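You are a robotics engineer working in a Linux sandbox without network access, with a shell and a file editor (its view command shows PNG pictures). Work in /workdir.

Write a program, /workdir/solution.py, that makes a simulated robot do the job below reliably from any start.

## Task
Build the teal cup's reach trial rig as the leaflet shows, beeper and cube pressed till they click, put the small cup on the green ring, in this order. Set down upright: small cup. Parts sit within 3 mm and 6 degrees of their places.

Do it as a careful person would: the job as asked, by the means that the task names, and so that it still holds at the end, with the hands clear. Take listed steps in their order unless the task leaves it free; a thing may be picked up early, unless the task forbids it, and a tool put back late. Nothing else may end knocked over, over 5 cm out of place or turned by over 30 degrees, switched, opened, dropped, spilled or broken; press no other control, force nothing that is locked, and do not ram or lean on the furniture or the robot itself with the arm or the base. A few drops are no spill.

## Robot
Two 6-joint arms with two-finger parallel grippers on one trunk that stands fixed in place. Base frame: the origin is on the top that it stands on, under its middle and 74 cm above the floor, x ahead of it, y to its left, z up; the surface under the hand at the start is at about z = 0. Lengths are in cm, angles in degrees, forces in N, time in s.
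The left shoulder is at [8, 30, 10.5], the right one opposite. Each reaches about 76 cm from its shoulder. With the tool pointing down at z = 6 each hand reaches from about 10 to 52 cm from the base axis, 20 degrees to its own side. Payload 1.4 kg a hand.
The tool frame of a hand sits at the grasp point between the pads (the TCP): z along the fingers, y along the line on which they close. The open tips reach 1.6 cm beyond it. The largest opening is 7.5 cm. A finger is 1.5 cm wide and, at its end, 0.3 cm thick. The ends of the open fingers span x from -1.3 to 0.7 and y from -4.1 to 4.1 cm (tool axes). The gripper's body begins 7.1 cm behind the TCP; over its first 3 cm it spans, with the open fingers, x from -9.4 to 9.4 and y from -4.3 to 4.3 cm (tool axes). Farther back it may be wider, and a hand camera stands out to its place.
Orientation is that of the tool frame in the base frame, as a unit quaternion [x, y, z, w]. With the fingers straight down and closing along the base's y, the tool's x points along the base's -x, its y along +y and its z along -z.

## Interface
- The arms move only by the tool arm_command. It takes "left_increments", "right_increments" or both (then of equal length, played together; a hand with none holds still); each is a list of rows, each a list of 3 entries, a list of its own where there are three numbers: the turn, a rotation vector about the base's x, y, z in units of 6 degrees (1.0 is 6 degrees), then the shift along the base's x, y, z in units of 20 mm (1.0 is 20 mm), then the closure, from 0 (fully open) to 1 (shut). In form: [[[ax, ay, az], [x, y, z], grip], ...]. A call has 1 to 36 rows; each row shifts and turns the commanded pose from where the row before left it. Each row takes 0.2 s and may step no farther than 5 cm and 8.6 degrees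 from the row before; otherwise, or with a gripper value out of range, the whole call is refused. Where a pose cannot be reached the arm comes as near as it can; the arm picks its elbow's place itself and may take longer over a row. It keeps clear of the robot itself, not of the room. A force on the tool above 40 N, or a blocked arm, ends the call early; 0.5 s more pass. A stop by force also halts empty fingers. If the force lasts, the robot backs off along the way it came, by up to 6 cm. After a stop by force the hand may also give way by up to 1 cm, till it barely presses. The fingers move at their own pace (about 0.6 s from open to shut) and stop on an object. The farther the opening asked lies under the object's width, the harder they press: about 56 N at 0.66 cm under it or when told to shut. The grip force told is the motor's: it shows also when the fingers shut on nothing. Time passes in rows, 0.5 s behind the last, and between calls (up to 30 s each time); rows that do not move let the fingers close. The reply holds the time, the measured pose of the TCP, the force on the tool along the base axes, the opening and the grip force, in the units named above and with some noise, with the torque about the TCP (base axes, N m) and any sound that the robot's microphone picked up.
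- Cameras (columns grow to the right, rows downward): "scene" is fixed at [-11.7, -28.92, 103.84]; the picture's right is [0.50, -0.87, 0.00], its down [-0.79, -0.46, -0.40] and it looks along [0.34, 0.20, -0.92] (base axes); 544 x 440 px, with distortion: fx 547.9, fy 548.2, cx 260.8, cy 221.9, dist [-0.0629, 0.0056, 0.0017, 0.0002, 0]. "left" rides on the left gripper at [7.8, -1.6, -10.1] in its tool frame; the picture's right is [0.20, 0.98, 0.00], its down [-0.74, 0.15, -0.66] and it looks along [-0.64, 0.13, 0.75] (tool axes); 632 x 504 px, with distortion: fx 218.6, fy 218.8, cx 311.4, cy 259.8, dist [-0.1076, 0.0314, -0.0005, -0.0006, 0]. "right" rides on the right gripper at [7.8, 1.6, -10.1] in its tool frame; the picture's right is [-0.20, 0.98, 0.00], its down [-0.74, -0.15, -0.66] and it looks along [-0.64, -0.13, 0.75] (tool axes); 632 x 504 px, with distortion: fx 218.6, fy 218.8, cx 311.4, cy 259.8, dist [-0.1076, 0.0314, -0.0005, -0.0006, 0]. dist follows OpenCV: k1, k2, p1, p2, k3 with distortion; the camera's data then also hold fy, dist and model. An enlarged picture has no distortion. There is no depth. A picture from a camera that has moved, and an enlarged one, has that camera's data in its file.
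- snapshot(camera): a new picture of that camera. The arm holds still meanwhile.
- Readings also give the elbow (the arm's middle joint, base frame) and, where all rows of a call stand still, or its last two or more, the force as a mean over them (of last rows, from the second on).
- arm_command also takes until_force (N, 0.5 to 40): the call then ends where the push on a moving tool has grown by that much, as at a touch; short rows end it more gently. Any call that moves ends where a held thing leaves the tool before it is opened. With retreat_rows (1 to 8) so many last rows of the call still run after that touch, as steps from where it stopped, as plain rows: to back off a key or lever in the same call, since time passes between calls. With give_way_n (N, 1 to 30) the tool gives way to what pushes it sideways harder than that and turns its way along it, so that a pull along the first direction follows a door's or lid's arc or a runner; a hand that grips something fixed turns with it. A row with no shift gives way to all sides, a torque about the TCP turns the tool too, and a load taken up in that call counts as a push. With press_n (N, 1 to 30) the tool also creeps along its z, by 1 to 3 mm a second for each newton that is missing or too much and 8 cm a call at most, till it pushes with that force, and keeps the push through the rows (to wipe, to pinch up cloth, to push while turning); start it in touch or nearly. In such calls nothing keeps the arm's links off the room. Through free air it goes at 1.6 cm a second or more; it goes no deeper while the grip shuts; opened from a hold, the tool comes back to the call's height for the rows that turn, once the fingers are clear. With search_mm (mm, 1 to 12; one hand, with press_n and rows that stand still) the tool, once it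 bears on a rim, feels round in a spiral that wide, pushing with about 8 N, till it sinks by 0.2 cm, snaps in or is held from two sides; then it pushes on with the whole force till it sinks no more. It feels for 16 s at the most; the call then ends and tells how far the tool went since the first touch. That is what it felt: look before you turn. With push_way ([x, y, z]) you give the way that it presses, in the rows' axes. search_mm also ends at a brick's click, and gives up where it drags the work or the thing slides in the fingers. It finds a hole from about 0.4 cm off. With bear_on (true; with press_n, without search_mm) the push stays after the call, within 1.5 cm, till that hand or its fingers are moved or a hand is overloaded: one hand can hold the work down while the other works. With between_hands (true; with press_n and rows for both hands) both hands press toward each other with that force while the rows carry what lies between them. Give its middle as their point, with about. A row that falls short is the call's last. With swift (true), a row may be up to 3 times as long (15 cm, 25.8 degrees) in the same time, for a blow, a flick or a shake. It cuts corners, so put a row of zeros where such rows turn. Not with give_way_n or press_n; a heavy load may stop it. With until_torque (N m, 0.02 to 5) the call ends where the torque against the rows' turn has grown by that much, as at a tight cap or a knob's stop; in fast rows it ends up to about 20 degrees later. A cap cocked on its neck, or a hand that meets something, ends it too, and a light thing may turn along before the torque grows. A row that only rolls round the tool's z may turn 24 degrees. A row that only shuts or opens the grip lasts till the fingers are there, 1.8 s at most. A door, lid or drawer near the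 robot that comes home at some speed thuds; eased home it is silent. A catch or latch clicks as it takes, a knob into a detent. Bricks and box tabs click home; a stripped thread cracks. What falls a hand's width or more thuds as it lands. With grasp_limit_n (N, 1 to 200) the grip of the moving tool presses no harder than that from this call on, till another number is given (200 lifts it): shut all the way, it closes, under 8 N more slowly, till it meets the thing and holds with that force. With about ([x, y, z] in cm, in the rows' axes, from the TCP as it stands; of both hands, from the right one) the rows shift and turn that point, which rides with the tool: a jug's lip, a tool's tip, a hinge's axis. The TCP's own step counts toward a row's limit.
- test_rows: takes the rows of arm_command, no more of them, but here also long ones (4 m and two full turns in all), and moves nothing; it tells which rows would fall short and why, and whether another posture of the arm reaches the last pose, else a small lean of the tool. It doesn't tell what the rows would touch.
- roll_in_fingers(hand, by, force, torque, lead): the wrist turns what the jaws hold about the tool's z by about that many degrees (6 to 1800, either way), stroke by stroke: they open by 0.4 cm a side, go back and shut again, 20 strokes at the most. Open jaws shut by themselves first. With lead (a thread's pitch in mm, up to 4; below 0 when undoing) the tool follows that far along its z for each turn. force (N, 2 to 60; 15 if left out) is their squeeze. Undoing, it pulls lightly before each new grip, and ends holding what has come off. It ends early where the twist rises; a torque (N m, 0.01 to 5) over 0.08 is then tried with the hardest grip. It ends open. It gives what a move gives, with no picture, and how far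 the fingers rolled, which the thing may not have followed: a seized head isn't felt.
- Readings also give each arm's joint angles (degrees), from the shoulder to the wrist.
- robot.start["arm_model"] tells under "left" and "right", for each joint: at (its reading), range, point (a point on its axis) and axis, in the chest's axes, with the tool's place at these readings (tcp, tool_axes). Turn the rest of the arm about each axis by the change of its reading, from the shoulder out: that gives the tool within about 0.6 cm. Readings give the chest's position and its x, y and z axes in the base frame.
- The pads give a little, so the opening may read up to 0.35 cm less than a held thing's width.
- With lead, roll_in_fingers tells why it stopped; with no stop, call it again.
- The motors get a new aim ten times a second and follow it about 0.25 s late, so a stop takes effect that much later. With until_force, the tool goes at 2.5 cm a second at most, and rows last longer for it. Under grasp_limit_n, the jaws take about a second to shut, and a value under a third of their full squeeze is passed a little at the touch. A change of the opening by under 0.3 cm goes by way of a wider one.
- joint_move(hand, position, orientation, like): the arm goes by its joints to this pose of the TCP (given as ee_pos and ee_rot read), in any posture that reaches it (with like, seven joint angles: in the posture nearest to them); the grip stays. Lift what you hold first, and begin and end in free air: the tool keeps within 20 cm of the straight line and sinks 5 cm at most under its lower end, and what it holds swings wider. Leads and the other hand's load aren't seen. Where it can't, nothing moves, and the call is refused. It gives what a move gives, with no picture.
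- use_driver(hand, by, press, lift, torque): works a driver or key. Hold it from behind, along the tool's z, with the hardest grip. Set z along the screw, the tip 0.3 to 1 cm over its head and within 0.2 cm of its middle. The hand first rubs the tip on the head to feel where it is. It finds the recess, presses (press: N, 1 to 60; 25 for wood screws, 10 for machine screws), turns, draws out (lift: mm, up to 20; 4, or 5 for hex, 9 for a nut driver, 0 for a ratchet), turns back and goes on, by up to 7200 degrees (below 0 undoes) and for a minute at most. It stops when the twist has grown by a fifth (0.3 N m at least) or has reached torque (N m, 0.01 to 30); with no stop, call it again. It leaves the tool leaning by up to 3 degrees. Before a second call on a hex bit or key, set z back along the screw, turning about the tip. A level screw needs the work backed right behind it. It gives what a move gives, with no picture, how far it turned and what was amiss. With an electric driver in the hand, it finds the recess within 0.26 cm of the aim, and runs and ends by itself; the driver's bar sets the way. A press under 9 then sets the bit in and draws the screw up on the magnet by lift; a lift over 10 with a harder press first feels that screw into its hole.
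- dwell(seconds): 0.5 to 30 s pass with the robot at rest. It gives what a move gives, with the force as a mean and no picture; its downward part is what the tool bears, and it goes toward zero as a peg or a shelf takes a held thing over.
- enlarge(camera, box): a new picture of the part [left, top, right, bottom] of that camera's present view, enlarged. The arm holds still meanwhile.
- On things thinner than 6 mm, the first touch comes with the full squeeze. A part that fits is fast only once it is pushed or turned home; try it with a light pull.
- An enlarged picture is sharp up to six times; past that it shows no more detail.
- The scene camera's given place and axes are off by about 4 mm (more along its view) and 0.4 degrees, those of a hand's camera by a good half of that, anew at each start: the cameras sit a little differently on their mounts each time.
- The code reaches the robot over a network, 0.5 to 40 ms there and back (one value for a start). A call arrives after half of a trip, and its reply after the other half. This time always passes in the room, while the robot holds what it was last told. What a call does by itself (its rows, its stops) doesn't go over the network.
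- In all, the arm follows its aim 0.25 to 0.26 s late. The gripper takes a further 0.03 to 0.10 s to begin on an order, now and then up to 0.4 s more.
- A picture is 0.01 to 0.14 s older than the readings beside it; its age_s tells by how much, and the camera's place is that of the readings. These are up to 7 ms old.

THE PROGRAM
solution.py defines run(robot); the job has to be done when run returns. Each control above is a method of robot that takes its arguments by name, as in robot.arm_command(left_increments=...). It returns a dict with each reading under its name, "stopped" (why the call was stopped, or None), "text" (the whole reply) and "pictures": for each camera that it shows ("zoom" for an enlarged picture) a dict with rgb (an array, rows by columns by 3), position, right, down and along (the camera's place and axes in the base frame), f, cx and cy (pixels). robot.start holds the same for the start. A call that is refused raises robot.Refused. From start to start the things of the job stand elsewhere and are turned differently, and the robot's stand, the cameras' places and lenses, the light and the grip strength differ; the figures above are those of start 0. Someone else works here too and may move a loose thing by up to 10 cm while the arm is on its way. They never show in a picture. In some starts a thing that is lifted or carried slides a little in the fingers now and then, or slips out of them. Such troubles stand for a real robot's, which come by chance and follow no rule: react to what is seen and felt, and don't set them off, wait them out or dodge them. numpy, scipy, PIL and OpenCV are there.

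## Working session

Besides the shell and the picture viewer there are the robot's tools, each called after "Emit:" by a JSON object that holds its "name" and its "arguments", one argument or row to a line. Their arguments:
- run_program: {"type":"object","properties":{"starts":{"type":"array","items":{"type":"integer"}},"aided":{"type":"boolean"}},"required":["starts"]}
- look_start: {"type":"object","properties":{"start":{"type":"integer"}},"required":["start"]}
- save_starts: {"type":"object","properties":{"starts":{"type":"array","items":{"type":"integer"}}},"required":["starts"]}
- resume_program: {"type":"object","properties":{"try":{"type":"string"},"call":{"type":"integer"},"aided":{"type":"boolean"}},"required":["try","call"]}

Start 0 reads:
time: 0.0
left_ee_pos: [39.63, 29.56, 11.29]
left_ee_rot: [-0.001, 1.0, -0.003, -0.009]
left_contact_force: [-0.7, 0.4, 0.6]
left_torque: [-0.01, 0.0, -0.03]
left_grip_width: 7.49
left_grip_force: 0.1
left_joint angles: [0.5, 25.3, 0.0, 76.6, 79.2, 89.6, 0.5]
left_elbow: [19.26, 29.68, 34.73]
right_ee_pos: [39.73, -29.51, 11.92]
right_ee_rot: [0.002, 1.0, 0.004, -0.015]
right_contact_force: [0.5, 0.1, 0.1]
right_torque: [-0.02, 0.0, -0.02]
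right_grip_width: 7.5
right_grip_force: 0.1
right_joint angles: [0.5, 26.3, 0.0, 73.8, 81.7, 89.5, 0.7]
right_elbow: [19.62, -29.7, 34.22]
chest position: [-0.0, -0.0, 10.51]
chest axes: [[1.0, 0.0, 0.0], [0.0, 1.0, 0.0], [0.0, 0.0, 1.0]]
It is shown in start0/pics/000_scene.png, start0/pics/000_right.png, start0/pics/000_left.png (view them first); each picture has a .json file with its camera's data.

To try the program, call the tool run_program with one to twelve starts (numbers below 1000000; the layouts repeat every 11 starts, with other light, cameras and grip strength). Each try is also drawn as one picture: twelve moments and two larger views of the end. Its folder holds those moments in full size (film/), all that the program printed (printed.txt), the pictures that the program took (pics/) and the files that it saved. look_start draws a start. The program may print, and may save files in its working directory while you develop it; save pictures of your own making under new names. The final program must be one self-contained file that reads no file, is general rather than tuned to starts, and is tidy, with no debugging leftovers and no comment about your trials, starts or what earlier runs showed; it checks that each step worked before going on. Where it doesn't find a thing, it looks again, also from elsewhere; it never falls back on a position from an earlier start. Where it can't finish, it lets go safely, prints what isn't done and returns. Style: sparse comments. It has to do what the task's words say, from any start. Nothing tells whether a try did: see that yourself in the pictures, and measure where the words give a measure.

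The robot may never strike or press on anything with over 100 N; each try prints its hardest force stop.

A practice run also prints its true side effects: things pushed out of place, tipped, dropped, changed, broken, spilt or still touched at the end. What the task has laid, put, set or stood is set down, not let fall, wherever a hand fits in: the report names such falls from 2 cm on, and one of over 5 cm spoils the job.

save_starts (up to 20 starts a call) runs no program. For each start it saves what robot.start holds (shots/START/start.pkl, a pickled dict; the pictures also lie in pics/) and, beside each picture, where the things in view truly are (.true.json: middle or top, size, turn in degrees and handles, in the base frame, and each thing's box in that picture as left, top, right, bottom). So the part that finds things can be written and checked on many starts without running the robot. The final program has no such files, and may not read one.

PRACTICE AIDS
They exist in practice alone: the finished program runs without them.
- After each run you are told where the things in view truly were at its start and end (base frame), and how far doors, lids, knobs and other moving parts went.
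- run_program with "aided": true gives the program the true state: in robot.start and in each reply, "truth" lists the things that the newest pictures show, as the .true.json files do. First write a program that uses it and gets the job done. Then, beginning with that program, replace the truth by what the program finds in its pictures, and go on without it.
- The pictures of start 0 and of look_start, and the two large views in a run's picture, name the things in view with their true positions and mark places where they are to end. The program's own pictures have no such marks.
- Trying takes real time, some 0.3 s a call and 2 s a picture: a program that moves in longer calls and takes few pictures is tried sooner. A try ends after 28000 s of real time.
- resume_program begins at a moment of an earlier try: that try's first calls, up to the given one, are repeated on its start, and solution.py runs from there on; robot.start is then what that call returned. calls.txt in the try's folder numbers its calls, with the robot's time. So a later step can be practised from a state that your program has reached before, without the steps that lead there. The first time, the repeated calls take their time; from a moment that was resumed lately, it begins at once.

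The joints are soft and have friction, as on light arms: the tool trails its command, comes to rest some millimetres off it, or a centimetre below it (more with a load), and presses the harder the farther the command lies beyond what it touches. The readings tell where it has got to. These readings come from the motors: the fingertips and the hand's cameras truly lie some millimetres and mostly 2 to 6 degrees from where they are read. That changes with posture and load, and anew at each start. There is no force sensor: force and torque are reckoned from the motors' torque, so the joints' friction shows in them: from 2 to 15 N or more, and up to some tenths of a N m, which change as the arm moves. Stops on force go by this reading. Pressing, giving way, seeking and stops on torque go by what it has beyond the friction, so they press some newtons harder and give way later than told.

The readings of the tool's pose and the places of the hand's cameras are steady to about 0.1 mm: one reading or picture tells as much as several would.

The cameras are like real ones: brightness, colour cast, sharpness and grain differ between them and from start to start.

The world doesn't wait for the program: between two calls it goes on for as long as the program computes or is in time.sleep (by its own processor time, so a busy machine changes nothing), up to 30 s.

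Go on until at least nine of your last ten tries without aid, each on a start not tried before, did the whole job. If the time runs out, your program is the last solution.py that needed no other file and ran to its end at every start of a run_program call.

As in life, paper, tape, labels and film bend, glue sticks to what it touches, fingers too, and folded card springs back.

```bash
cd /workdir; ls -laR . | head -50; cat start0/pics/*.json; nproc; free -g; python3 -c "import cv2, scipy, numpy; print(cv2.__version__, scipy.__version__, numpy.__version__)"; pip list 2>/dev/null
```

```text
.:
total 16
drwxr-xr-x  4 agent agent 4096 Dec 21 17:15 .
drwxr-xr-x 22 root  root  4096 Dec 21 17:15 ..
drwxr-xr-x  2 agent agent 4096 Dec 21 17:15 pics
drwxr-xr-x  3 agent agent 4096 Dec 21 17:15 start0

./pics:
total 8
drwxr-xr-x 2 agent agent 4096 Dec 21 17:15 .
drwxr-xr-x 4 agent agent 4096 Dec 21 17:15 ..

./start0:
total 12
drwxr-xr-x 3 agent agent 4096 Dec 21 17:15 .
drwxr-xr-x 4 agent agent 4096 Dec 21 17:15 ..
drwxr-xr-x 2 agent agent 4096 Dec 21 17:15 pics

./start0/pics:
total 1292
drwxr-xr-x 2 agent agent   4096 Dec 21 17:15 .
drwxr-xr-x 3 agent agent   4096 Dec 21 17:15 ..
-rw-r--r-- 1 agent agent    275 Jan  1  1970 000_left.json
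-rw-r--r-- 1 agent agent 406361 Jan  1  1970 000_left.png
-rw-r--r-- 1 agent agent    276 Jan  1  1970 000_right.json
-rw-r--r-- 1 agent agent 442112 Jan  1  1970 000_right.png
-rw-r--r-- 1 agent agent    275 Jan  1  1970 000_scene.json
-rw-r--r-- 1 agent agent 446814 Jan  1  1970 000_scene.png
{"position": [32.0, 28.05, 21.47], "right": [-0.2043, 0.9789, -0.0024], "down": [0.7497, 0.1581, 0.6426], "along": [0.6294, 0.1295, -0.7662], "f": 218.6, "cx": 311.4, "cy": 259.8, "fy": 218.8, "dist": [-0.1076, 0.0314, -0.0005, -0.0006, 0], "model": "radial", "age_s": 0.026}{"position": [32.2, -27.96, 22.19], "right": [0.2053, 0.9787, 0.0036], "down": [0.7568, -0.1611, 0.6334], "along": [0.6205, -0.1273, -0.7738], "f": 218.6, "cx": 311.4, "cy": 259.8, "fy": 218.8, "dist": [-0.1076, 0.0314, -0.0005, -0.0006, 0], "model": "radial", "age_s": 0.029}{"position": [-11.7, -28.92, 103.84], "right": [0.5003, -0.8659, 0.0], "down": [-0.7947, -0.4592, -0.3971], "along": [0.3439, 0.1987, -0.9178], "f": 547.9, "cx": 260.8, "cy": 221.9, "fy": 548.2, "dist": [-0.0629, 0.0056, 0.0017, 0.0002, 0], "model": "radial", "age_s": 0.031}2
               total        used        free      shared  buff/cache   available
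Mem:               3           0           3           0           0           3
Swap:              0           0           0
4.12.0 1.16.1 2.3.5
```

View /workdir/start0/pics/000_scene.png

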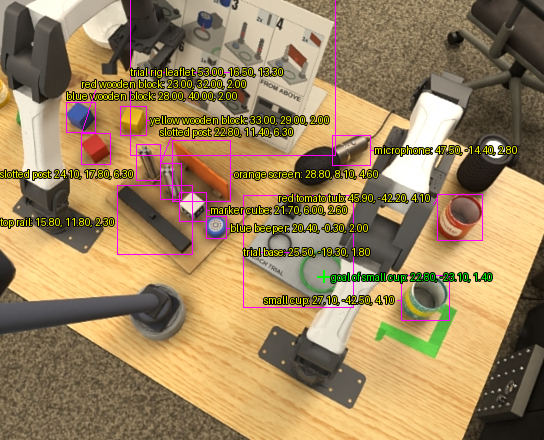

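View /workdir/start0/pics/000_right.png

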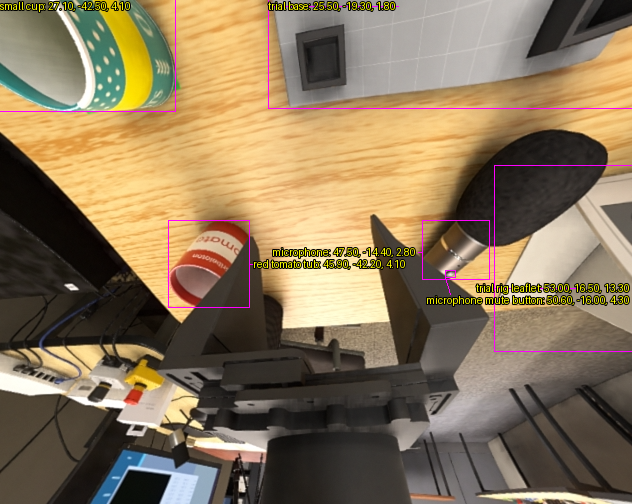

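View /workdir/start0/pics/000_left.png

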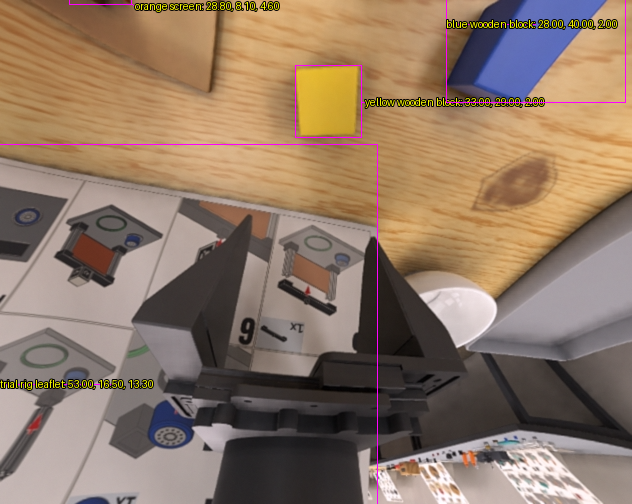

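Emit:
{"name": "save_starts", "arguments": {
  "starts": [0,1,2,3,4,5,6,7,8,9,10]
}}

```text
shots/0: start.pkl, pics/000_scene.true.json, pics/000_right.true.json, pics/000_left.true.json
shots/1: start.pkl, pics/000_scene.true.json, pics/000_right.true.json, pics/000_left.true.json
shots/2: start.pkl, pics/000_scene.true.json, pics/000_right.true.json, pics/000_left.true.json
shots/3: start.pkl, pics/000_scene.true.json, pics/000_right.true.json, pics/000_left.true.json
shots/4: start.pkl, pics/000_scene.true.json, pics/000_right.true.json, pics/000_left.true.json
shots/5: start.pkl, pics/000_scene.true.json, pics/000_right.true.json, pics/000_left.true.json
shots/6: start.pkl, pics/000_scene.true.json, pics/000_right.true.json, pics/000_left.true.json
shots/7: start.pkl, pics/000_scene.true.json, pics/000_right.true.json, pics/000_left.true.json
shots/8: start.pkl, pics/000_scene.true.json, pics/000_right.true.json, pics/000_left.true.json
shots/9: start.pkl, pics/000_scene.true.json, pics/000_right.true.json, pics/000_left.true.json
shots/10: start.pkl, pics/000_scene.true.json, pics/000_right.true.json, pics/000_left.true.json
```

```bash
cd /workdir; ls shots/0/pics; cat shots/0/pics/000_scene.true.json; echo; python3 -c "
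import pickle
s=pickle.load(open('shots/0/start.pkl','rb'))
for k,v in s.items():
    if k!='pictures': print(k,':',v)
for k,v in s['pictures'].items():
    print(k,{a:(b if a!='rgb' else b.shape) for a,b in v.items()})
"
```

```text
000_left.json
000_left.png
000_left.true.json
000_right.json
000_right.png
000_right.true.json
000_scene.json
000_scene.png
000_scene.true.json
{"time_s": 0.0, "things": [{"name": "trial base", "centre": [25.5, -19.3, 1.8], "size": [22.0, 16.0, 3.6], "yaw": -93.0, "tilt": 0, "foot_top_z": [0.0, 3.6], "box": [243, 195, 353, 307]}, {"name": "slotted post", "centre": [24.1, 17.8, 6.3], "size": [2.0, 2.0, 11.0], "yaw": -102.0, "tilt": 0, "foot_top_z": [0.8, 11.8], "box": [136, 144, 160, 180]}, {"name": "slotted post", "centre": [22.8, 11.4, 6.3], "size": [2.0, 2.0, 11.0], "yaw": -102.0, "tilt": 0, "foot_top_z": [0.8, 11.8], "box": [160, 163, 181, 199]}, {"name": "orange screen", "centre": [28.8, 8.1, 4.6], "size": [15.0, 0.5, 7.6], "yaw": -102.0, "tilt": 0, "foot_top_z": [0.8, 8.4], "box": [172, 140, 230, 201]}, {"name": "top rail", "centre": [15.8, 11.8, 2.3], "size": [19.0, 2.9, 3.0], "yaw": -102.0, "tilt": 0, "foot_top_z": [0.8, 3.8], "box": [117, 185, 192, 254]}, {"name": "marker cube", "centre": [21.7, 6.0, 2.6], "size": [3.6, 3.6, 3.6], "yaw": -102.0, "tilt": 0, "foot_top_z": [0.8, 4.4], "box": [179, 192, 206, 221]}, {"name": "blue beeper", "centre": [20.4, -0.3, 2.0], "size": [4.0, 4.0, 2.4], "yaw": -102.0, "tilt": 0, "foot_top_z": [0.8, 3.2], "box": [206, 216, 226, 238]}, {"name": "small cup", "centre": [27.1, -42.5, 4.1], "size": [6.6, 6.6, 8.1], "yaw": -129.0, "tilt": 0, "foot_top_z": [0.0, 8.1], "box": [401, 275, 449, 320]}, {"name": "green ring", "top": [22.8, -23.1, 1.4], "size": [7.4, 7.4], "yaw": -93.0}, {"name": "yellow wooden block",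 "centre": [33.0, 29.0, 2.0], "size": [4.0, 4.0, 4.0], "yaw": -76.0, "tilt": 0, "foot_top_z": [0.0, 4.0], "box": [120, 106, 146, 135]}, {"name": "red tomato tub", "centre": [45.9, -42.2, 4.1], "size": [6.6, 6.6, 8.1], "yaw": -41.0, "tilt": 0, "foot_top_z": [0.0, 8.1], "box": [437, 194, 482, 240]}, {"name": "blue wooden block", "centre": [28.0, 40.0, 2.0], "size": [4.0, 4.0, 4.0], "yaw": -93.0, "tilt": 0, "foot_top_z": [0.0, 4.0], "box": [66, 102, 95, 132]}, {"name": "trial rig leaflet", "centre": [53.0, 16.5, 13.3], "size": [42.0, 19.3, 26.5], "yaw": -90.0, "tilt": 0, "foot_top_z": [0.0, 26.5], "box": [130, -14, 335, 155]}, {"name": "microphone mute button", "centre": [50.6, -16.0, 4.3], "handles": [[50.7, -16.0, 4.5]], "moves": "slides", "axis": [-0.13, 0.06, -0.99], "now": -0.0, "shut_open": [0.0, 0.2]}, {"name": "microphone", "centre": [47.5, -14.4, 2.8], "size": [4.1, 4.1, 16.8], "yaw": -26.0, "tilt": 82, "foot_top_z": [-0.4, 6.1], "box": [332, 135, 370, 165]}, {"name": "red wooden block", "centre": [23.0, 32.0, 2.0], "size": [4.0, 4.0, 4.0], "yaw": -110.0, "tilt": 0, "foot_top_z": [0.0, 4.0], "box": [81, 133, 110, 164]}]}
stopped : None
text : time: 0.0
left_ee_pos: [39.63, 29.56, 11.29]
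left_ee_rot: [-0.001, 1.0, -0.003, -0.009]
left_contact_force: [-0.7, 0.4, 0.6]
left_torque: [-0.01, 0.0, -0.03]
left_grip_width: 7.49
left_grip_force: 0.1
left_joint angles: [0.5, 25.3, 0.0, 76.6, 79.2, 89.6, 0.5]
left_elbow: [19.26, 29.68, 34.73]
right_ee_pos: [39.73, -29.51, 11.92]
right_ee_rot: [0.002, 1.0, 0.004, -0.015]
right_contact_force: [0.5, 0.1, 0.1]
right_torque: [-0.02, 0.0, -0.02]
right_grip_width: 7.5
right_grip_force: 0.1
right_joint angles: [0.5, 26.3, 0.0, 73.8, 81.7, 89.5, 0.7]
right_elbow: [19.62, -29.7, 34.22]
chest position: [-0.0, -0.0, 10.51]
chest axes: [[1.0, 0.0, 0.0], [0.0, 1.0, 0.0], [0.0, 0.0, 1.0]]
time : 0.0
left_ee_pos : [39.63, 29.56, 11.29]
left_ee_rot : [-0.001, 1.0, -0.003, -0.009]
left_contact_force : [-0.7, 0.4, 0.6]
left_torque : [-0.01, 0.0, -0.03]
left_grip_width : 7.49
left_grip_force : 0.1
left_joint angles : [0.5, 25.3, 0.0, 76.6, 79.2, 89.6, 0.5]
left_elbow : [19.26, 29.68, 34.73]
right_ee_pos : [39.73, -29.51, 11.92]
right_ee_rot : [0.002, 1.0, 0.004, -0.015]
right_contact_force : [0.5, 0.1, 0.1]
right_torque : [-0.02, 0.0, -0.02]
right_grip_width : 7.5
right_grip_force : 0.1
right_joint angles : [0.5, 26.3, 0.0, 73.8, 81.7, 89.5, 0.7]
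right_elbow : [19.62, -29.7, 34.22]
chest position : [-0.0, -0.0, 10.51]
chest axes : [[1.0, 0.0, 0.0], [0.0, 1.0, 0.0], [0.0, 0.0, 1.0]]
arm_model : {'left': {'at': [0.5, 25.26, 0.0, 76.56, 79.2, 89.6, 0.55], 'range': [[-148.0, 173.0], [-88.0, 118.0], [0.0, 0.0], [2.0, 175.0], [-88.0, 88.0], [2.0, 178.0], [-118.0, 118.0]], 'point': [[6.0, 30.0, -4.09], [8.0, 29.98, 0.0], [8.0, 29.98, 0.0], [19.27, 29.88, 23.88], [44.47, 29.66, 24.73], [48.29, 29.63, 17.26], [44.28, 29.64, 13.8]], 'axis': [[0.0, 0.0, -1.0], [0.0087, 1.0, 0.0], [0.0, 0.0, 0.0], [0.0087, 1.0, 0.0], [0.0087, 1.0, 0.0], [0.9998, -0.0087, -0.0178], [0.0179, 0.0068, 0.9998]], 'slides': [False, False, False, False, False, False, False], 'tcp': [39.65, 29.55, 0.79], 'tool_axes': [[-0.9998, -0.0009, 0.0179], [-0.001, 1.0, -0.0068], [-0.0179, -0.0068, -0.9998]]}, 'right': {'at': [0.49, 26.25, 0.0, 73.78, 81.67, 89.47, 0.65], 'range': [[-148.0, 173.0], [-88.0, 118.0], [0.0, 0.0], [2.0, 175.0], [-88.0, 88.0], [2.0, 178.0], [-118.0, 118.0]], 'point': [[6.0, -30.0, -4.09], [8.0, -29.98, 0.0], [8.0, -29.98, 0.0], [19.68, -29.88, 23.68], [44.85, -29.66, 25.32], [48.57, -29.63, 17.8], [44.52, -29.64, 14.39]], 'axis': [[0.0, 0.0, 1.0], [-0.0086, 1.0, 0.0], [0.0, 0.0, 0.0], [-0.0086, 1.0, 0.0], [-0.0086, 1.0, 0.0], [-0.9995, -0.0086, 0.0298], [-0.0298, 0.0089, -0.9995]], 'slides': [False, False, False, False, False, False, False], 'tcp': [39.73, -29.51, 1.43], 'tool_axes': [[-0.9996, 0.0028, 0.0299], [0.0031, 1.0, 0.0088], [-0.0298, 0.0089, -0.9995]]}}
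scene {'position': array([-11.7 , -28.92, 103.84]), 'right': array([ 0.5003, -0.8659,  0.    ]), 'down': array([-0.7947, -0.4592, -0.3971]), 'along': array([ 0.3439,  0.1987, -0.9178]), 'f': 547.9, 'cx': 260.8, 'cy': 221.9, 'fy': 548.2, 'dist': array([-0.0629,  0.0056,  0.0017,  0.0002,  0.    ]), 'model': 'radial', 'age_s': 0.031, 'rgb': (440, 544, 3)}
right {'position': array([ 32.2 , -27.96,  22.19]), 'right': array([0.2053, 0.9787, 0.0036]), 'down': array([ 0.7568, -0.1611,  0.6334]), 'along': array([ 0.6205, -0.1273, -0.7738]), 'f': 218.6, 'cx': 311.4, 'cy': 259.8, 'fy': 218.8, 'dist': array([-0.1076,  0.0314, -0.0005, -0.0006,  0.    ]), 'model': 'radial', 'age_s': 0.029, 'rgb': (504, 632, 3)}
left {'position': array([32.  , 28.05, 21.47]), 'right': array([-0.2043,  0.9789, -0.0024]), 'down': array([0.7497, 0.1581, 0.6426]), 'along': array([ 0.6294,  0.1295, -0.7662]), 'f': 218.6, 'cx': 311.4, 'cy': 259.8, 'fy': 218.8, 'dist': array([-0.1076,  0.0314, -0.0005, -0.0006,  0.    ]), 'model': 'radial', 'age_s': 0.026, 'rgb': (504, 632, 3)}
```

```bash
cd /workdir; mkdir -p tmp; python3 -c "
import cv2,numpy as np
ims=[cv2.imread(f'shots/{i}/pics/000_scene.png') for i in range(11)]
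ims.append(np.zeros_like(ims[0]))
for k in range(2):
    cv2.imwrite(f'tmp/m{k}.png',np.vstack([np.hstack(ims[6*k+3*r:6*k+3*r+3]) for r in range(2)]))
"
```

```text
(no output)
```

View /workdir/tmp/m0.png

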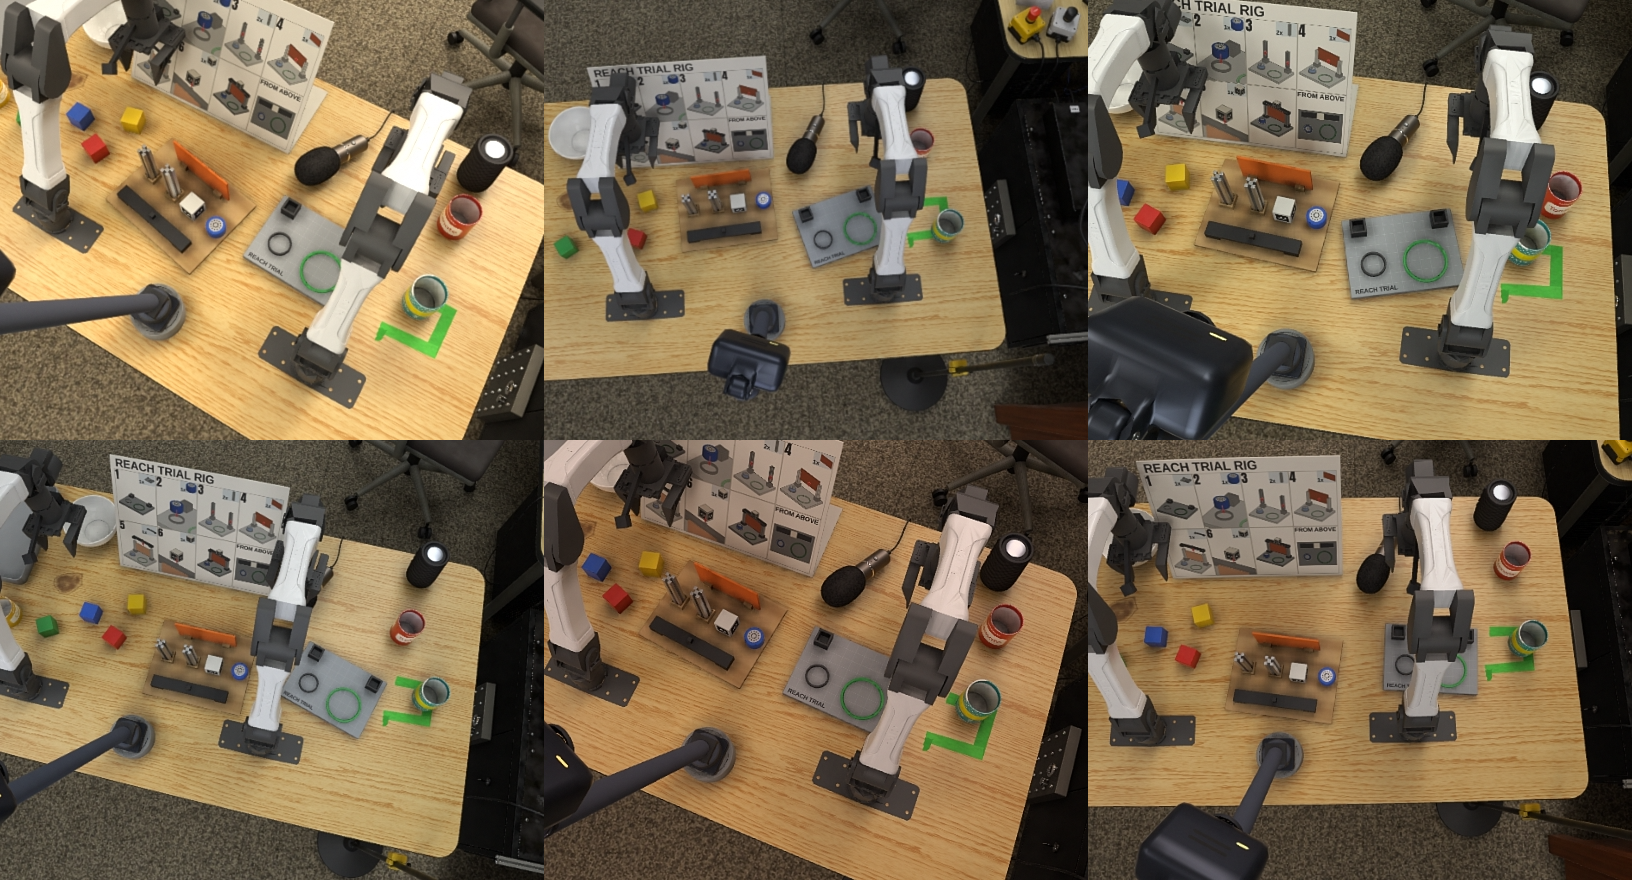

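View /workdir/tmp/m1.png

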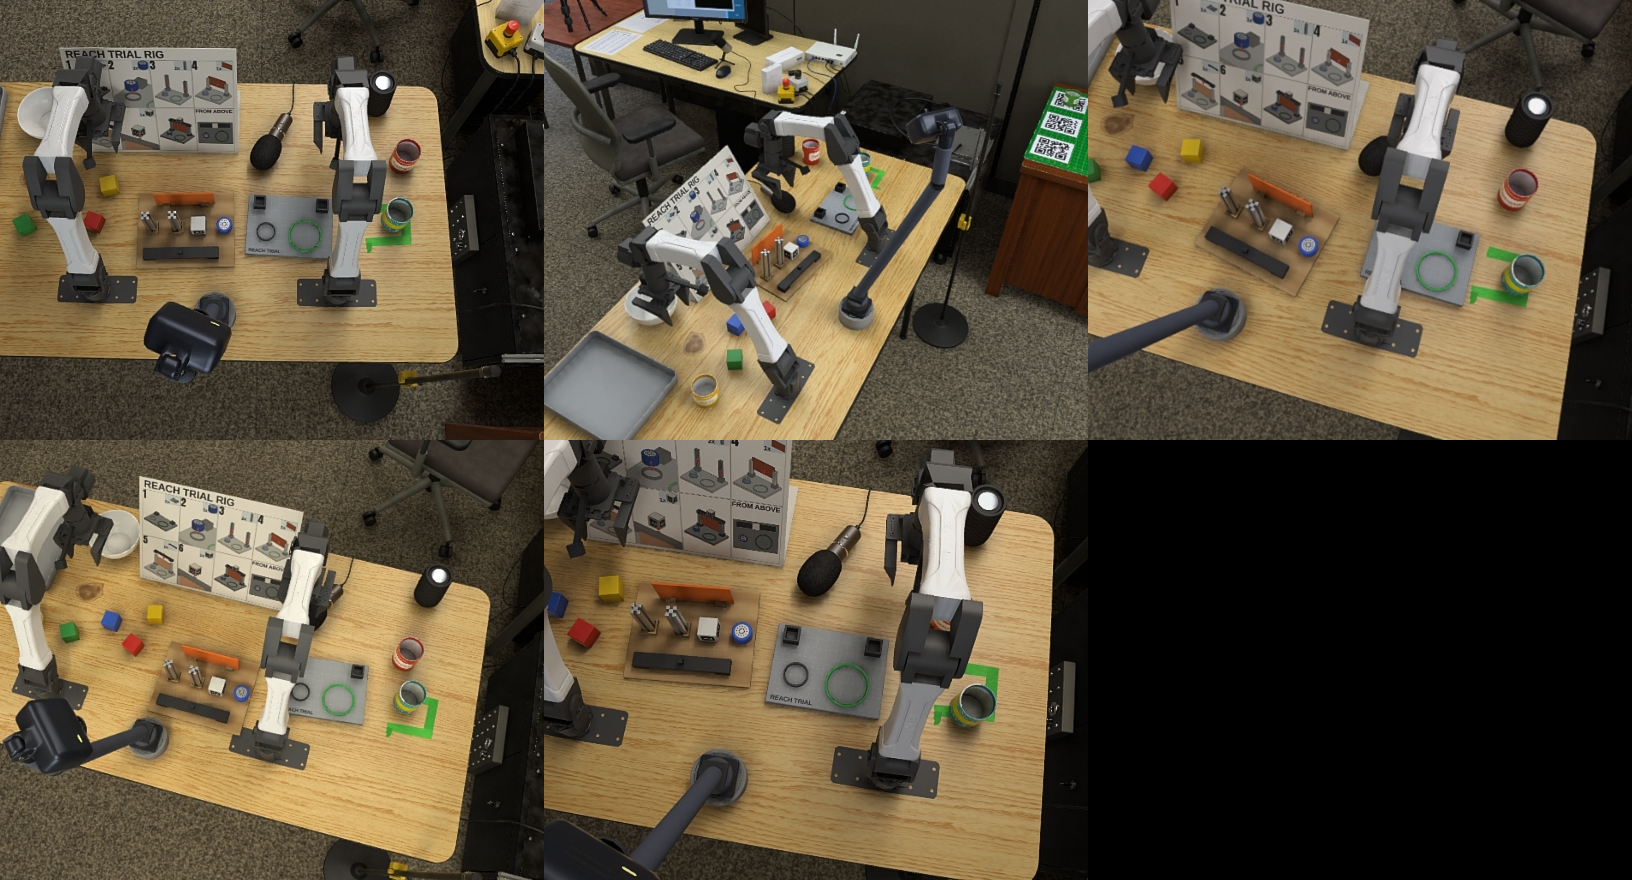

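```bash
cd /workdir; python3 -c "
import json,pickle
for i in range(11):
    s=pickle.load(open(f'shots/{i}/start.pkl','rb'))
    print('---',i,s['left_ee_pos'],s['right_ee_pos'],s['pictures']['scene']['position'],s['pictures']['scene']['f'],s['pictures']['right']['f'],s['pictures']['left']['f'],s['pictures']['right']['dist'], s['chest position'], s['left_elbow'], s['arm_model']['right']['point'][0])
    seen={}
    for c in ['scene','left','right']:
        for t in json.load(open(f'shots/{i}/pics/000_{c}.true.json'))['things']:
            seen[(t['name'],tuple(t.get('centre',t.get('top'))))]=t
    print('; '.join(f\"{k[0]} {k[1]} {t.get('yaw')}\" for k,t in seen.items() if 'wooden' not in k[0] and 'mute' not in k[0]))
"
```

```text
--- 0 [39.63, 29.56, 11.29] [39.73, -29.51, 11.92] [-11.7  -28.92 103.84] 547.9 218.6 218.6 [-0.1076  0.0314 -0.0005 -0.0006  0.    ] [-0.0, -0.0, 10.51] [19.26, 29.68, 34.73] [6.0, -30.0, -4.09]
trial base (25.5, -19.3, 1.8) -93.0; slotted post (24.1, 17.8, 6.3) -102.0; slotted post (22.8, 11.4, 6.3) -102.0; orange screen (28.8, 8.1, 4.6) -102.0; top rail (15.8, 11.8, 2.3) -102.0; marker cube (21.7, 6.0, 2.6) -102.0; blue beeper (20.4, -0.3, 2.0) -102.0; small cup (27.1, -42.5, 4.1) -129.0; green ring (22.8, -23.1, 1.4) -93.0; red tomato tub (45.9, -42.2, 4.1) -41.0; trial rig leaflet (53.0, 16.5, 13.3) -90.0; microphone (47.5, -14.4, 2.8) -26.0
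--- 1 [39.75, 29.57, 11.24] [39.64, -29.56, 11.9] [-16.52  -7.71 143.08] 571.4 218.6 218.6 [-0.1076  0.0314 -0.0005 -0.0006  0.    ] [0.0, -0.0, 10.49] [19.11, 29.86, 34.48] [6.0, -30.0, -4.09]
trial base (23.2, -21.1, 1.8) -74.0; slotted post (29.8, 17.3, 6.3) -86.0; slotted post (30.2, 10.8, 6.3) -86.0; orange screen (36.9, 9.3, 4.6) -86.0; top rail (23.3, 9.3, 2.3) -86.0; marker cube (30.6, 5.3, 2.6) -86.0; blue beeper (31.1, -1.2, 2.0) -86.0; small cup (20.4, -47.5, 4.1) -128.0; green ring (21.9, -25.7, 1.4) -74.0; red tomato tub (43.0, -43.1, 4.1) -16.0; trial rig leaflet (53.0, 16.5, 13.3) -90.0; microphone (47.5, -14.4, 2.8) -26.0
--- 2 [39.67, 29.57, 11.29] [39.73, -29.57, 11.93] [-16.2  -13.87 102.62] 560.9 218.6 218.6 [-0.1076  0.0314 -0.0005 -0.0006  0.    ] [0.01, 0.01, 10.5] [19.41, 29.87, 34.52] [6.0, -30.0, -4.09]
trial base (23.6, -18.4, 1.8) -75.0; slotted post (29.6, 17.6, 6.3) -95.0; slotted post (29.0, 11.2, 6.3) -95.0; orange screen (35.3, 8.6, 4.6) -95.0; top rail (22.0, 10.7, 2.3) -95.0; marker cube (28.6, 5.7, 2.6) -95.0; blue beeper (28.0, -0.8, 2.0) -95.0; small cup (27.7, -41.5, 4.1) -96.0; green ring (22.2, -22.9, 1.4) -75.0; trial rig leaflet (53.0, 16.5, 13.3) -90.0; microphone (47.5, -14.4, 2.8) -26.0; foam windscreen (42.0, -11.7, 3.7) -26.0
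--- 3 [39.64, 29.52, 11.28] [39.76, -29.58, 11.92] [ -7.12 -33.01 114.4 ] 471.9 218.6 218.6 [-0.1076  0.0314 -0.0005 -0.0006  0.    ] [0.02, 0.01, 10.51] [19.33, 29.66, 34.47] [6.0, -30.0, -4.09]
trial base (22.6, -44.6, 1.8) -107.0; slotted post (21.5, -2.6, 6.3) -90.0; slotted post (21.5, -9.1, 6.3) -90.0; orange screen (27.9, -11.1, 4.6) -90.0; top rail (14.4, -10.1, 2.3) -90.0; marker cube (21.4, -14.6, 2.6) -90.0; blue beeper (21.4, -21.1, 2.0) -90.0; small cup (25.6, -67.4, 4.1) -95.0; green ring (19.0, -47.7, 1.4) -107.0; foam windscreen (42.0, -31.7, 3.7) -26.0; microphone (47.5, -34.4, 2.8) -26.0; cereal bowl (52.0, 27.0, 3.4) -90.0; yellow corn tub (23.0, 42.0, 2.8) -60.0
--- 4 [39.62, 29.51, 11.25] [39.68, -29.57, 11.91] [ -8.79 -23.89 106.66] 546.5 218.6 218.6 [-0.1076  0.0314 -0.0005 -0.0006  0.    ] [0.01, -0.01, 10.5] [19.32, 29.95, 34.45] [6.0, -30.0, -4.09]
trial base (24.1, -19.8, 1.8) -93.0; slotted post (27.6, 19.6, 6.3) -97.0; slotted post (26.8, 13.2, 6.3) -97.0; orange screen (33.0, 10.4, 4.6) -97.0; top rail (19.7, 13.1, 2.3) -97.0; marker cube (26.1, 7.7, 2.6) -97.0; blue beeper (25.3, 1.3, 2.0) -97.0; small cup (28.2, -44.7, 4.1) -133.0; green ring (21.4, -23.6, 1.4) -93.0; trial rig leaflet (53.0, 16.5, 13.3) -90.0; red tomato tub (45.2, -44.9, 4.1) -36.0; microphone (47.5, -14.4, 2.8) -26.0
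--- 5 [39.7, 29.54, 10.81] [39.86, -29.56, 12.64] [ -4.97 -14.94 111.98] 488.1 218.6 218.6 [-0.1076  0.0314 -0.0005 -0.0006  0.    ] [-0.0, 0.02, 10.52] [19.41, 30.02, 34.23] [6.0, -30.0, -4.09]
trial base (21.8, -34.9, 1.8) -94.0; slotted post (20.3, 7.8, 6.3) -98.0; slotted post (19.4, 1.4, 6.3) -98.0; orange screen (25.5, -1.6, 4.6) -98.0; top rail (12.3, 1.4, 2.3) -98.0; marker cube (18.6, -4.1, 2.6) -98.0; blue beeper (17.6, -10.5, 2.0) -98.0; small cup (25.4, -57.1, 4.1) -130.0; green ring (19.0, -38.7, 1.4) -94.0; foam windscreen (42.0, -21.7, 3.7) -26.0; microphone (47.5, -24.4, 2.8) -26.0; cereal bowl (52.0, 37.0, 3.4) -90.0
--- 6 [39.52, 29.56, 11.32] [39.56, -29.56, 12.0] [-19.31 -11.24 141.94] 571.4 218.6 218.6 [-0.1076  0.0314 -0.0005 -0.0006  0.    ] [-0.01, -0.0, 10.51] [19.27, 29.76, 34.35] [6.0, -30.0, -4.09]
trial base (22.9, -18.2, 1.8) -93.0; slotted post (21.9, 17.0, 6.3) -88.0; slotted post (22.1, 10.5, 6.3) -88.0; orange screen (28.7, 8.7, 4.6) -88.0; top rail (15.2, 9.2, 2.3) -88.0; marker cube (22.3, 5.0, 2.6) -88.0; blue beeper (22.5, -1.5, 2.0) -88.0; small cup (25.3, -45.2, 4.1) -128.0; green ring (20.2, -22.1, 1.4) -93.0; trial rig leaflet (53.0, 16.5, 13.3) -90.0; microphone (47.5, -14.4, 2.8) -26.0; foam windscreen (42.0, -11.7, 3.7) -26.0
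--- 7 [39.64, 29.52, 11.27] [39.71, -29.56, 11.97] [-36.85  99.6  131.17] 571.4 218.6 218.6 [-0.1076  0.0314 -0.0005 -0.0006  0.    ] [-0.0, -0.0, 10.49] [19.28, 30.01, 34.63] [6.0, -30.0, -4.09]
trial base (23.2, -41.6, 1.8) -90.0; slotted post (30.4, -0.7, 6.3) -99.0; slotted post (29.4, -7.1, 6.3) -99.0; orange screen (35.5, -10.0, 4.6) -99.0; top rail (22.3, -7.0, 2.3) -99.0; marker cube (28.6, -12.5, 2.6) -99.0; blue beeper (27.6, -19.0, 2.0) -99.0; small cup (26.7, -63.5, 4.1) -97.0; foam windscreen (42.0, -31.7, 3.7) -26.0; microphone (47.5, -34.4, 2.8) -26.0; cereal bowl (52.0, 27.0, 3.4) -90.0; yellow corn tub (23.0, 42.0, 2.8) -60.0
--- 8 [39.59, 29.57, 11.23] [39.74, -29.58, 11.89] [-10.48 -29.81 108.25] 533.1 218.6 218.6 [-0.1076  0.0314 -0.0005 -0.0006  0.    ] [0.01, -0.01, 10.48] [19.48, 29.61, 34.47] [6.0, -30.0, -4.09]
trial base (23.4, -36.0, 1.8) -92.0; slotted post (22.3, 5.3, 6.3) -102.0; slotted post (21.0, -1.1, 6.3) -102.0; orange screen (27.0, -4.4, 4.6) -102.0; top rail (14.0, -0.7, 2.3) -102.0; marker cube (19.9, -6.5, 2.6) -102.0; blue beeper (18.6, -12.8, 2.0) -102.0; small cup (23.9, -56.7, 4.1) -82.0; green ring (20.8, -39.9, 1.4) -92.0; foam windscreen (42.0, -21.7, 3.7) -26.0; microphone (47.5, -24.4, 2.8) -26.0; cereal bowl (52.0, 37.0, 3.4) -90.0
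--- 9 [39.7, 29.52, 12.45] [39.73, -29.61, 12.59] [-22.27 -34.94 144.1 ] 571.4 218.6 218.6 [-0.1076  0.0314 -0.0005 -0.0006  0.    ] [0.0, 0.01, 10.48] [19.37, 29.81, 34.35] [6.0, -30.0, -4.09]
trial base (24.5, -39.9, 1.8) -84.0; slotted post (17.6, -1.1, 6.3) -91.0; slotted post (17.6, -7.6, 6.3) -91.0; orange screen (24.0, -9.6, 4.6) -91.0; top rail (10.6, -8.5, 2.3) -91.0; marker cube (17.5, -13.1, 2.6) -91.0; blue beeper (17.4, -19.6, 2.0) -91.0; small cup (26.8, -61.4, 4.1) -115.0; green ring (22.4, -44.1, 1.4) -84.0; foam windscreen (42.0, -31.7, 3.7) -26.0; microphone (47.5, -34.4, 2.8) -26.0; cereal bowl (52.0, 27.0, 3.4) -90.0; yellow corn tub (23.0, 42.0, 2.8) -60.0
--- 10 [39.68, 29.47, 11.27] [39.72, -29.6, 11.9] [ -5.11 -16.2  108.63] 571.4 218.6 218.6 [-0.1076  0.0314 -0.0005 -0.0006  0.    ] [-0.01, 0.0, 10.51] [19.22, 29.97, 34.24] [6.0, -30.0, -4.09]
trial base (23.5, -16.5, 1.8) -90.0; slotted post (26.5, 19.6, 6.3) -86.0; slotted post (27.1, 13.1, 6.3) -86.0; orange screen (33.7, 11.6, 4.6) -86.0; top rail (20.2, 11.6, 2.3) -86.0; marker cube (27.5, 7.6, 2.6) -86.0; blue beeper (28.0, 1.2, 2.0) -86.0; small cup (20.2, -44.0, 4.1) -144.0; green ring (21.0, -20.5, 1.4) -90.0; red tomato tub (38.0, -38.6, 4.1) -19.0; trial rig leaflet (53.4, 16.8, 13.3) -90.0; microphone (47.5, -14.4, 2.8) -26.0; foam windscreen (42.0, -11.7, 3.7) -26.0
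```

```bash
cd /workdir; cat > solution.py <<'E'
import numpy as np
def run(robot):
    r=robot.enlarge(camera="scene", box=[40,10,265,150])
    print(r['text'])
    for b in ([50,40,110,100],[100,40,160,100],[145,40,205,100],[195,40,255,100],[70,85,130,145],[110,85,170,145],[150,85,210,145],[195,85,255,145],[130,180,260,290],[135,195,205,245],[185,200,255,255],[135,230,235,280],[290,175,400,265],[385,165,475,245]):
        r=robot.enlarge(camera="scene", box=b)
    print({k:(v if k!='rgb' else v.shape) for k,v in r['pictures']['zoom'].items()})
E
```

```text
(no output)
```

Emit:
{"name": "run_program", "arguments": {
  "starts": [5],
  "aided": true
}}

```text
start 5: the program ran to its end; ended at 0 s after 15 calls; force stops 0; side effects: none; picture: runs/002_start5/film.png
truly, at the start (base frame, cm): trial base middle [21.8, -34.9, 1.8], turned -94.0 degrees; slotted post middle [20.3, 7.8, 6.3], turned -98.0 degrees; slotted post middle [19.4, 1.4, 6.3], turned -98.0 degrees; orange screen middle [25.5, -1.6, 4.6], turned -98.0 degrees; top rail middle [12.3, 1.4, 2.3], turned -98.0 degrees; marker cube middle [18.6, -4.1, 2.6], turned -98.0 degrees; blue beeper middle [17.6, -10.5, 2.0], turned -98.0 degrees; small cup middle [25.4, -57.1, 4.1], turned -130.0 degrees; green ring top [19.0, -38.7, 1.4], turned -94.0 degrees; foam windscreen middle [42.0, -21.7, 3.7], turned -26.0 degrees; microphone middle [47.5, -24.4, 2.8], turned -26.0 degrees; microphone mute button middle [50.6, -26.0, 4.3], slid to -0.0 (shut 0.0, open 0.2); blue wooden block middle [28.0, 30.0, 2.0], turned -93.0 degrees; yellow wooden block middle [33.0, 19.0, 2.0], turned -76.0 degrees; cereal bowl middle [52.0, 37.0, 3.4], turned -90.0 degrees; red wooden block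 middle [23.0, 22.0, 2.0], turned -110.0 degrees
truly, at the end (base frame, cm): trial base middle [21.8, -34.9, 1.8], turned -94.0 degrees; slotted post middle [20.3, 7.8, 6.3], turned -98.0 degrees; slotted post middle [19.4, 1.4, 6.3], turned -98.0 degrees; orange screen middle [25.5, -1.6, 4.6], turned -98.0 degrees; top rail middle [12.3, 1.4, 2.3], turned -98.0 degrees; marker cube middle [18.6, -4.1, 2.6], turned -98.0 degrees; blue beeper middle [17.6, -10.5, 2.0], turned -98.0 degrees; small cup middle [25.4, -57.1, 4.1], turned -130.0 degrees; green ring top [19.0, -38.7, 1.4], turned -94.0 degrees; foam windscreen middle [42.0, -21.7, 3.7], turned -26.0 degrees; microphone middle [47.5, -24.4, 2.8], turned -26.0 degrees; microphone mute button middle [50.6, -26.0, 4.3], slid to -0.0 (shut 0.0, open 0.2); blue wooden block middle [28.0, 30.0, 2.0], turned -93.0 degrees; yellow wooden block middle [33.0, 19.0, 2.0], turned -76.0 degrees; cereal bowl middle [52.0, 37.0, 3.4], turned -90.0 degrees; red wooden block middle [23.0, 22.0, 2.0], turned -110.0 degrees
truly, parts that move: microphone mute button slides from 0 (shut) to 2 (open) mm: -0 at the start, -0 to -0 on the way, -0 at the end
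2.35 times; it has an f, cx and cy of its own
{'position': array([ -4.97, -14.94, 111.98]), 'right': array([-0.0125, -0.9999,  0.    ]), 'down': array([-0.9737,  0.0122, -0.2276]), 'along': array([ 0.2276, -0.0029, -0.9737]), 'f': 2662.6, 'cx': -660.3, 'cy': 315.1, 'age_s': 0.079, 'rgb': (442, 544, 3)}
```

```bash
cd /workdir; ls -R runs/002_start5 | head -70; cat runs/002_start5/calls.txt; cat runs/002_start5/printed.txt
```

```text
runs/002_start5:
calls.txt
film
film.png
pics
printed.txt
solution.py

runs/002_start5/film:
00_0s.png
01_0s.png
02_0s.png
03_0s.png
04_0s.png
05_0s.png
06_0s.png
07_0s.png
08_0s.png
09_0s.png
10_0s.png
11_0s.png

runs/002_start5/pics:
000_left.json
000_left.png
000_right.json
000_right.png
000_scene.json
000_scene.png
001_zoom.json
001_zoom.png
002_zoom.json
002_zoom.png
003_zoom.json
003_zoom.png
004_zoom.json
004_zoom.png
005_zoom.json
005_zoom.png
006_zoom.json
006_zoom.png
007_zoom.json
007_zoom.png
008_zoom.json
008_zoom.png
009_zoom.json
009_zoom.png
010_zoom.json
010_zoom.png
011_zoom.json
011_zoom.png
012_zoom.json
012_zoom.png
013_zoom.json
013_zoom.png
014_zoom.json
014_zoom.png
015_zoom.json
015_zoom.png
1 0.1 s enlarge
2 0.1 s enlarge
3 0.1 s enlarge
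4 0.1 s enlarge
5 0.1 s enlarge
6 0.2 s enlarge
7 0.2 s enlarge
8 0.2 s enlarge
9 0.2 s enlarge
10 0.2 s enlarge
11 0.3 s enlarge
12 0.3 s enlarge
13 0.3 s enlarge
14 0.3 s enlarge
15 0.3 s enlarge
2.35 times; it has an f, cx and cy of its own
{'position': array([ -4.97, -14.94, 111.98]), 'right': array([-0.0125, -0.9999,  0.    ]), 'down': array([-0.9737,  0.0122, -0.2276]), 'along': array([ 0.2276, -0.0029, -0.9737]), 'f': 2662.6, 'cx': -660.3, 'cy': 315.1, 'age_s': 0.079, 'rgb': (442, 544, 3)}
```

View /workdir/runs/002_start5/film.png

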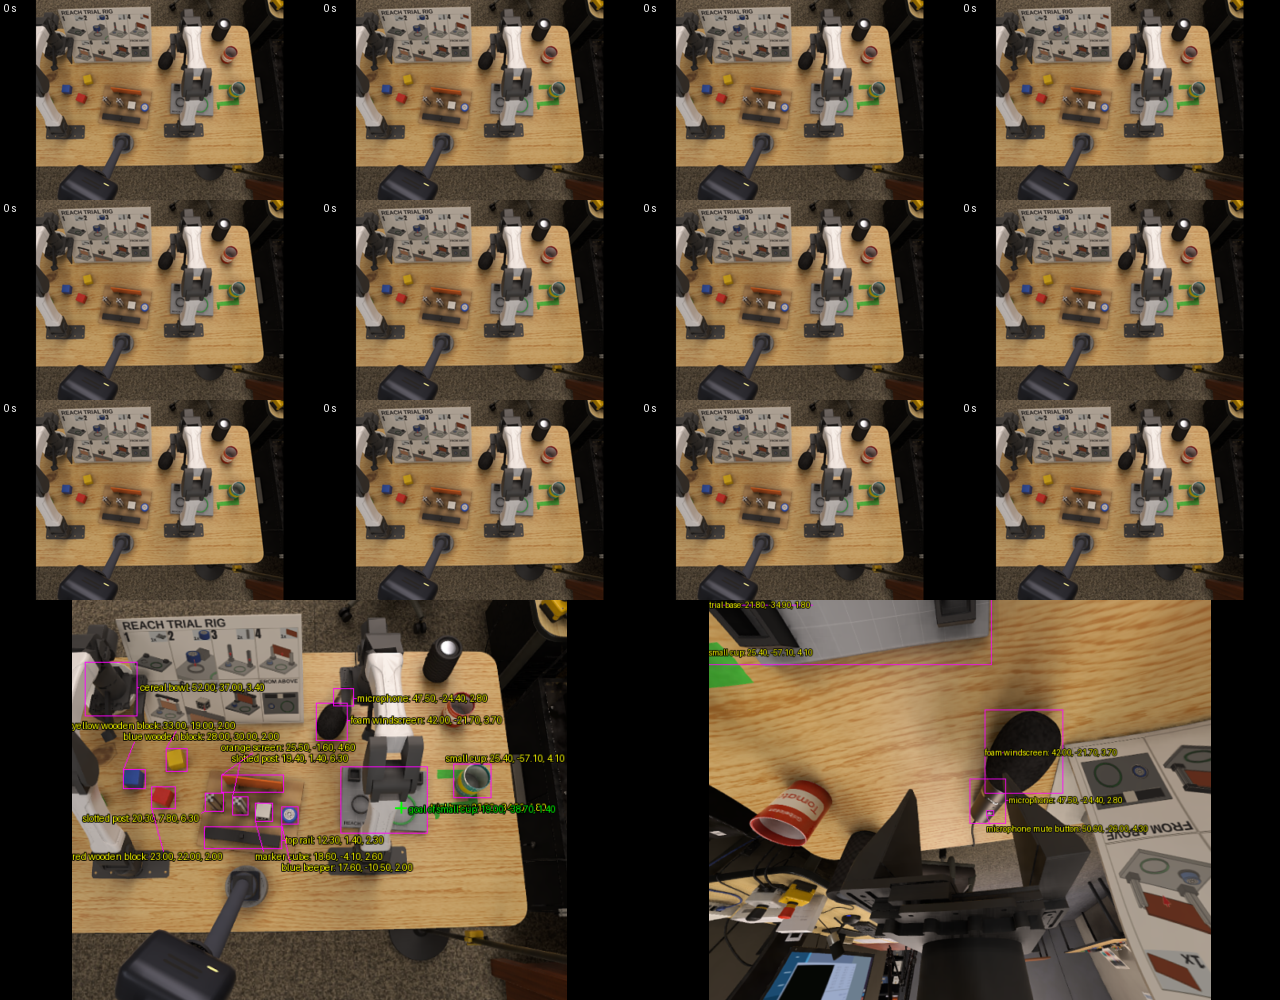

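```bash
cd /workdir; cat > mont.py <<'E'
import cv2,sys,numpy as np
def mont(files,out,cols=3,scale=1.0):
    ims=[cv2.imread(f) if isinstance(f,str) else f for f in files]
    if scale!=1: ims=[cv2.resize(i,None,fx=scale,fy=scale,interpolation=cv2.INTER_AREA if scale<1 else cv2.INTER_CUBIC) for i in ims]
    h=max(i.shape[0] for i in ims); w=max(i.shape[1] for i in ims)
    rows=(len(ims)+cols-1)//cols
    M=np.zeros((rows*h,cols*w,3),np.uint8)
    for k,i in enumerate(ims):
        M[k//cols*h:k//cols*h+i.shape[0],k%cols*w:k%cols*w+i.shape[1]]=i
    cv2.imwrite(out,M)
if __name__=='__main__':
    mont(sys.argv[4:],sys.argv[1],int(sys.argv[2]),float(sys.argv[3]))
E
python3 mont.py tmp/a.png 4 1 runs/002_start5/pics/00[2-9]_zoom.png; python3 mont.py tmp/b.png 3 1 runs/002_start5/pics/01[0-5]_zoom.png
```

```text
(no output)
```

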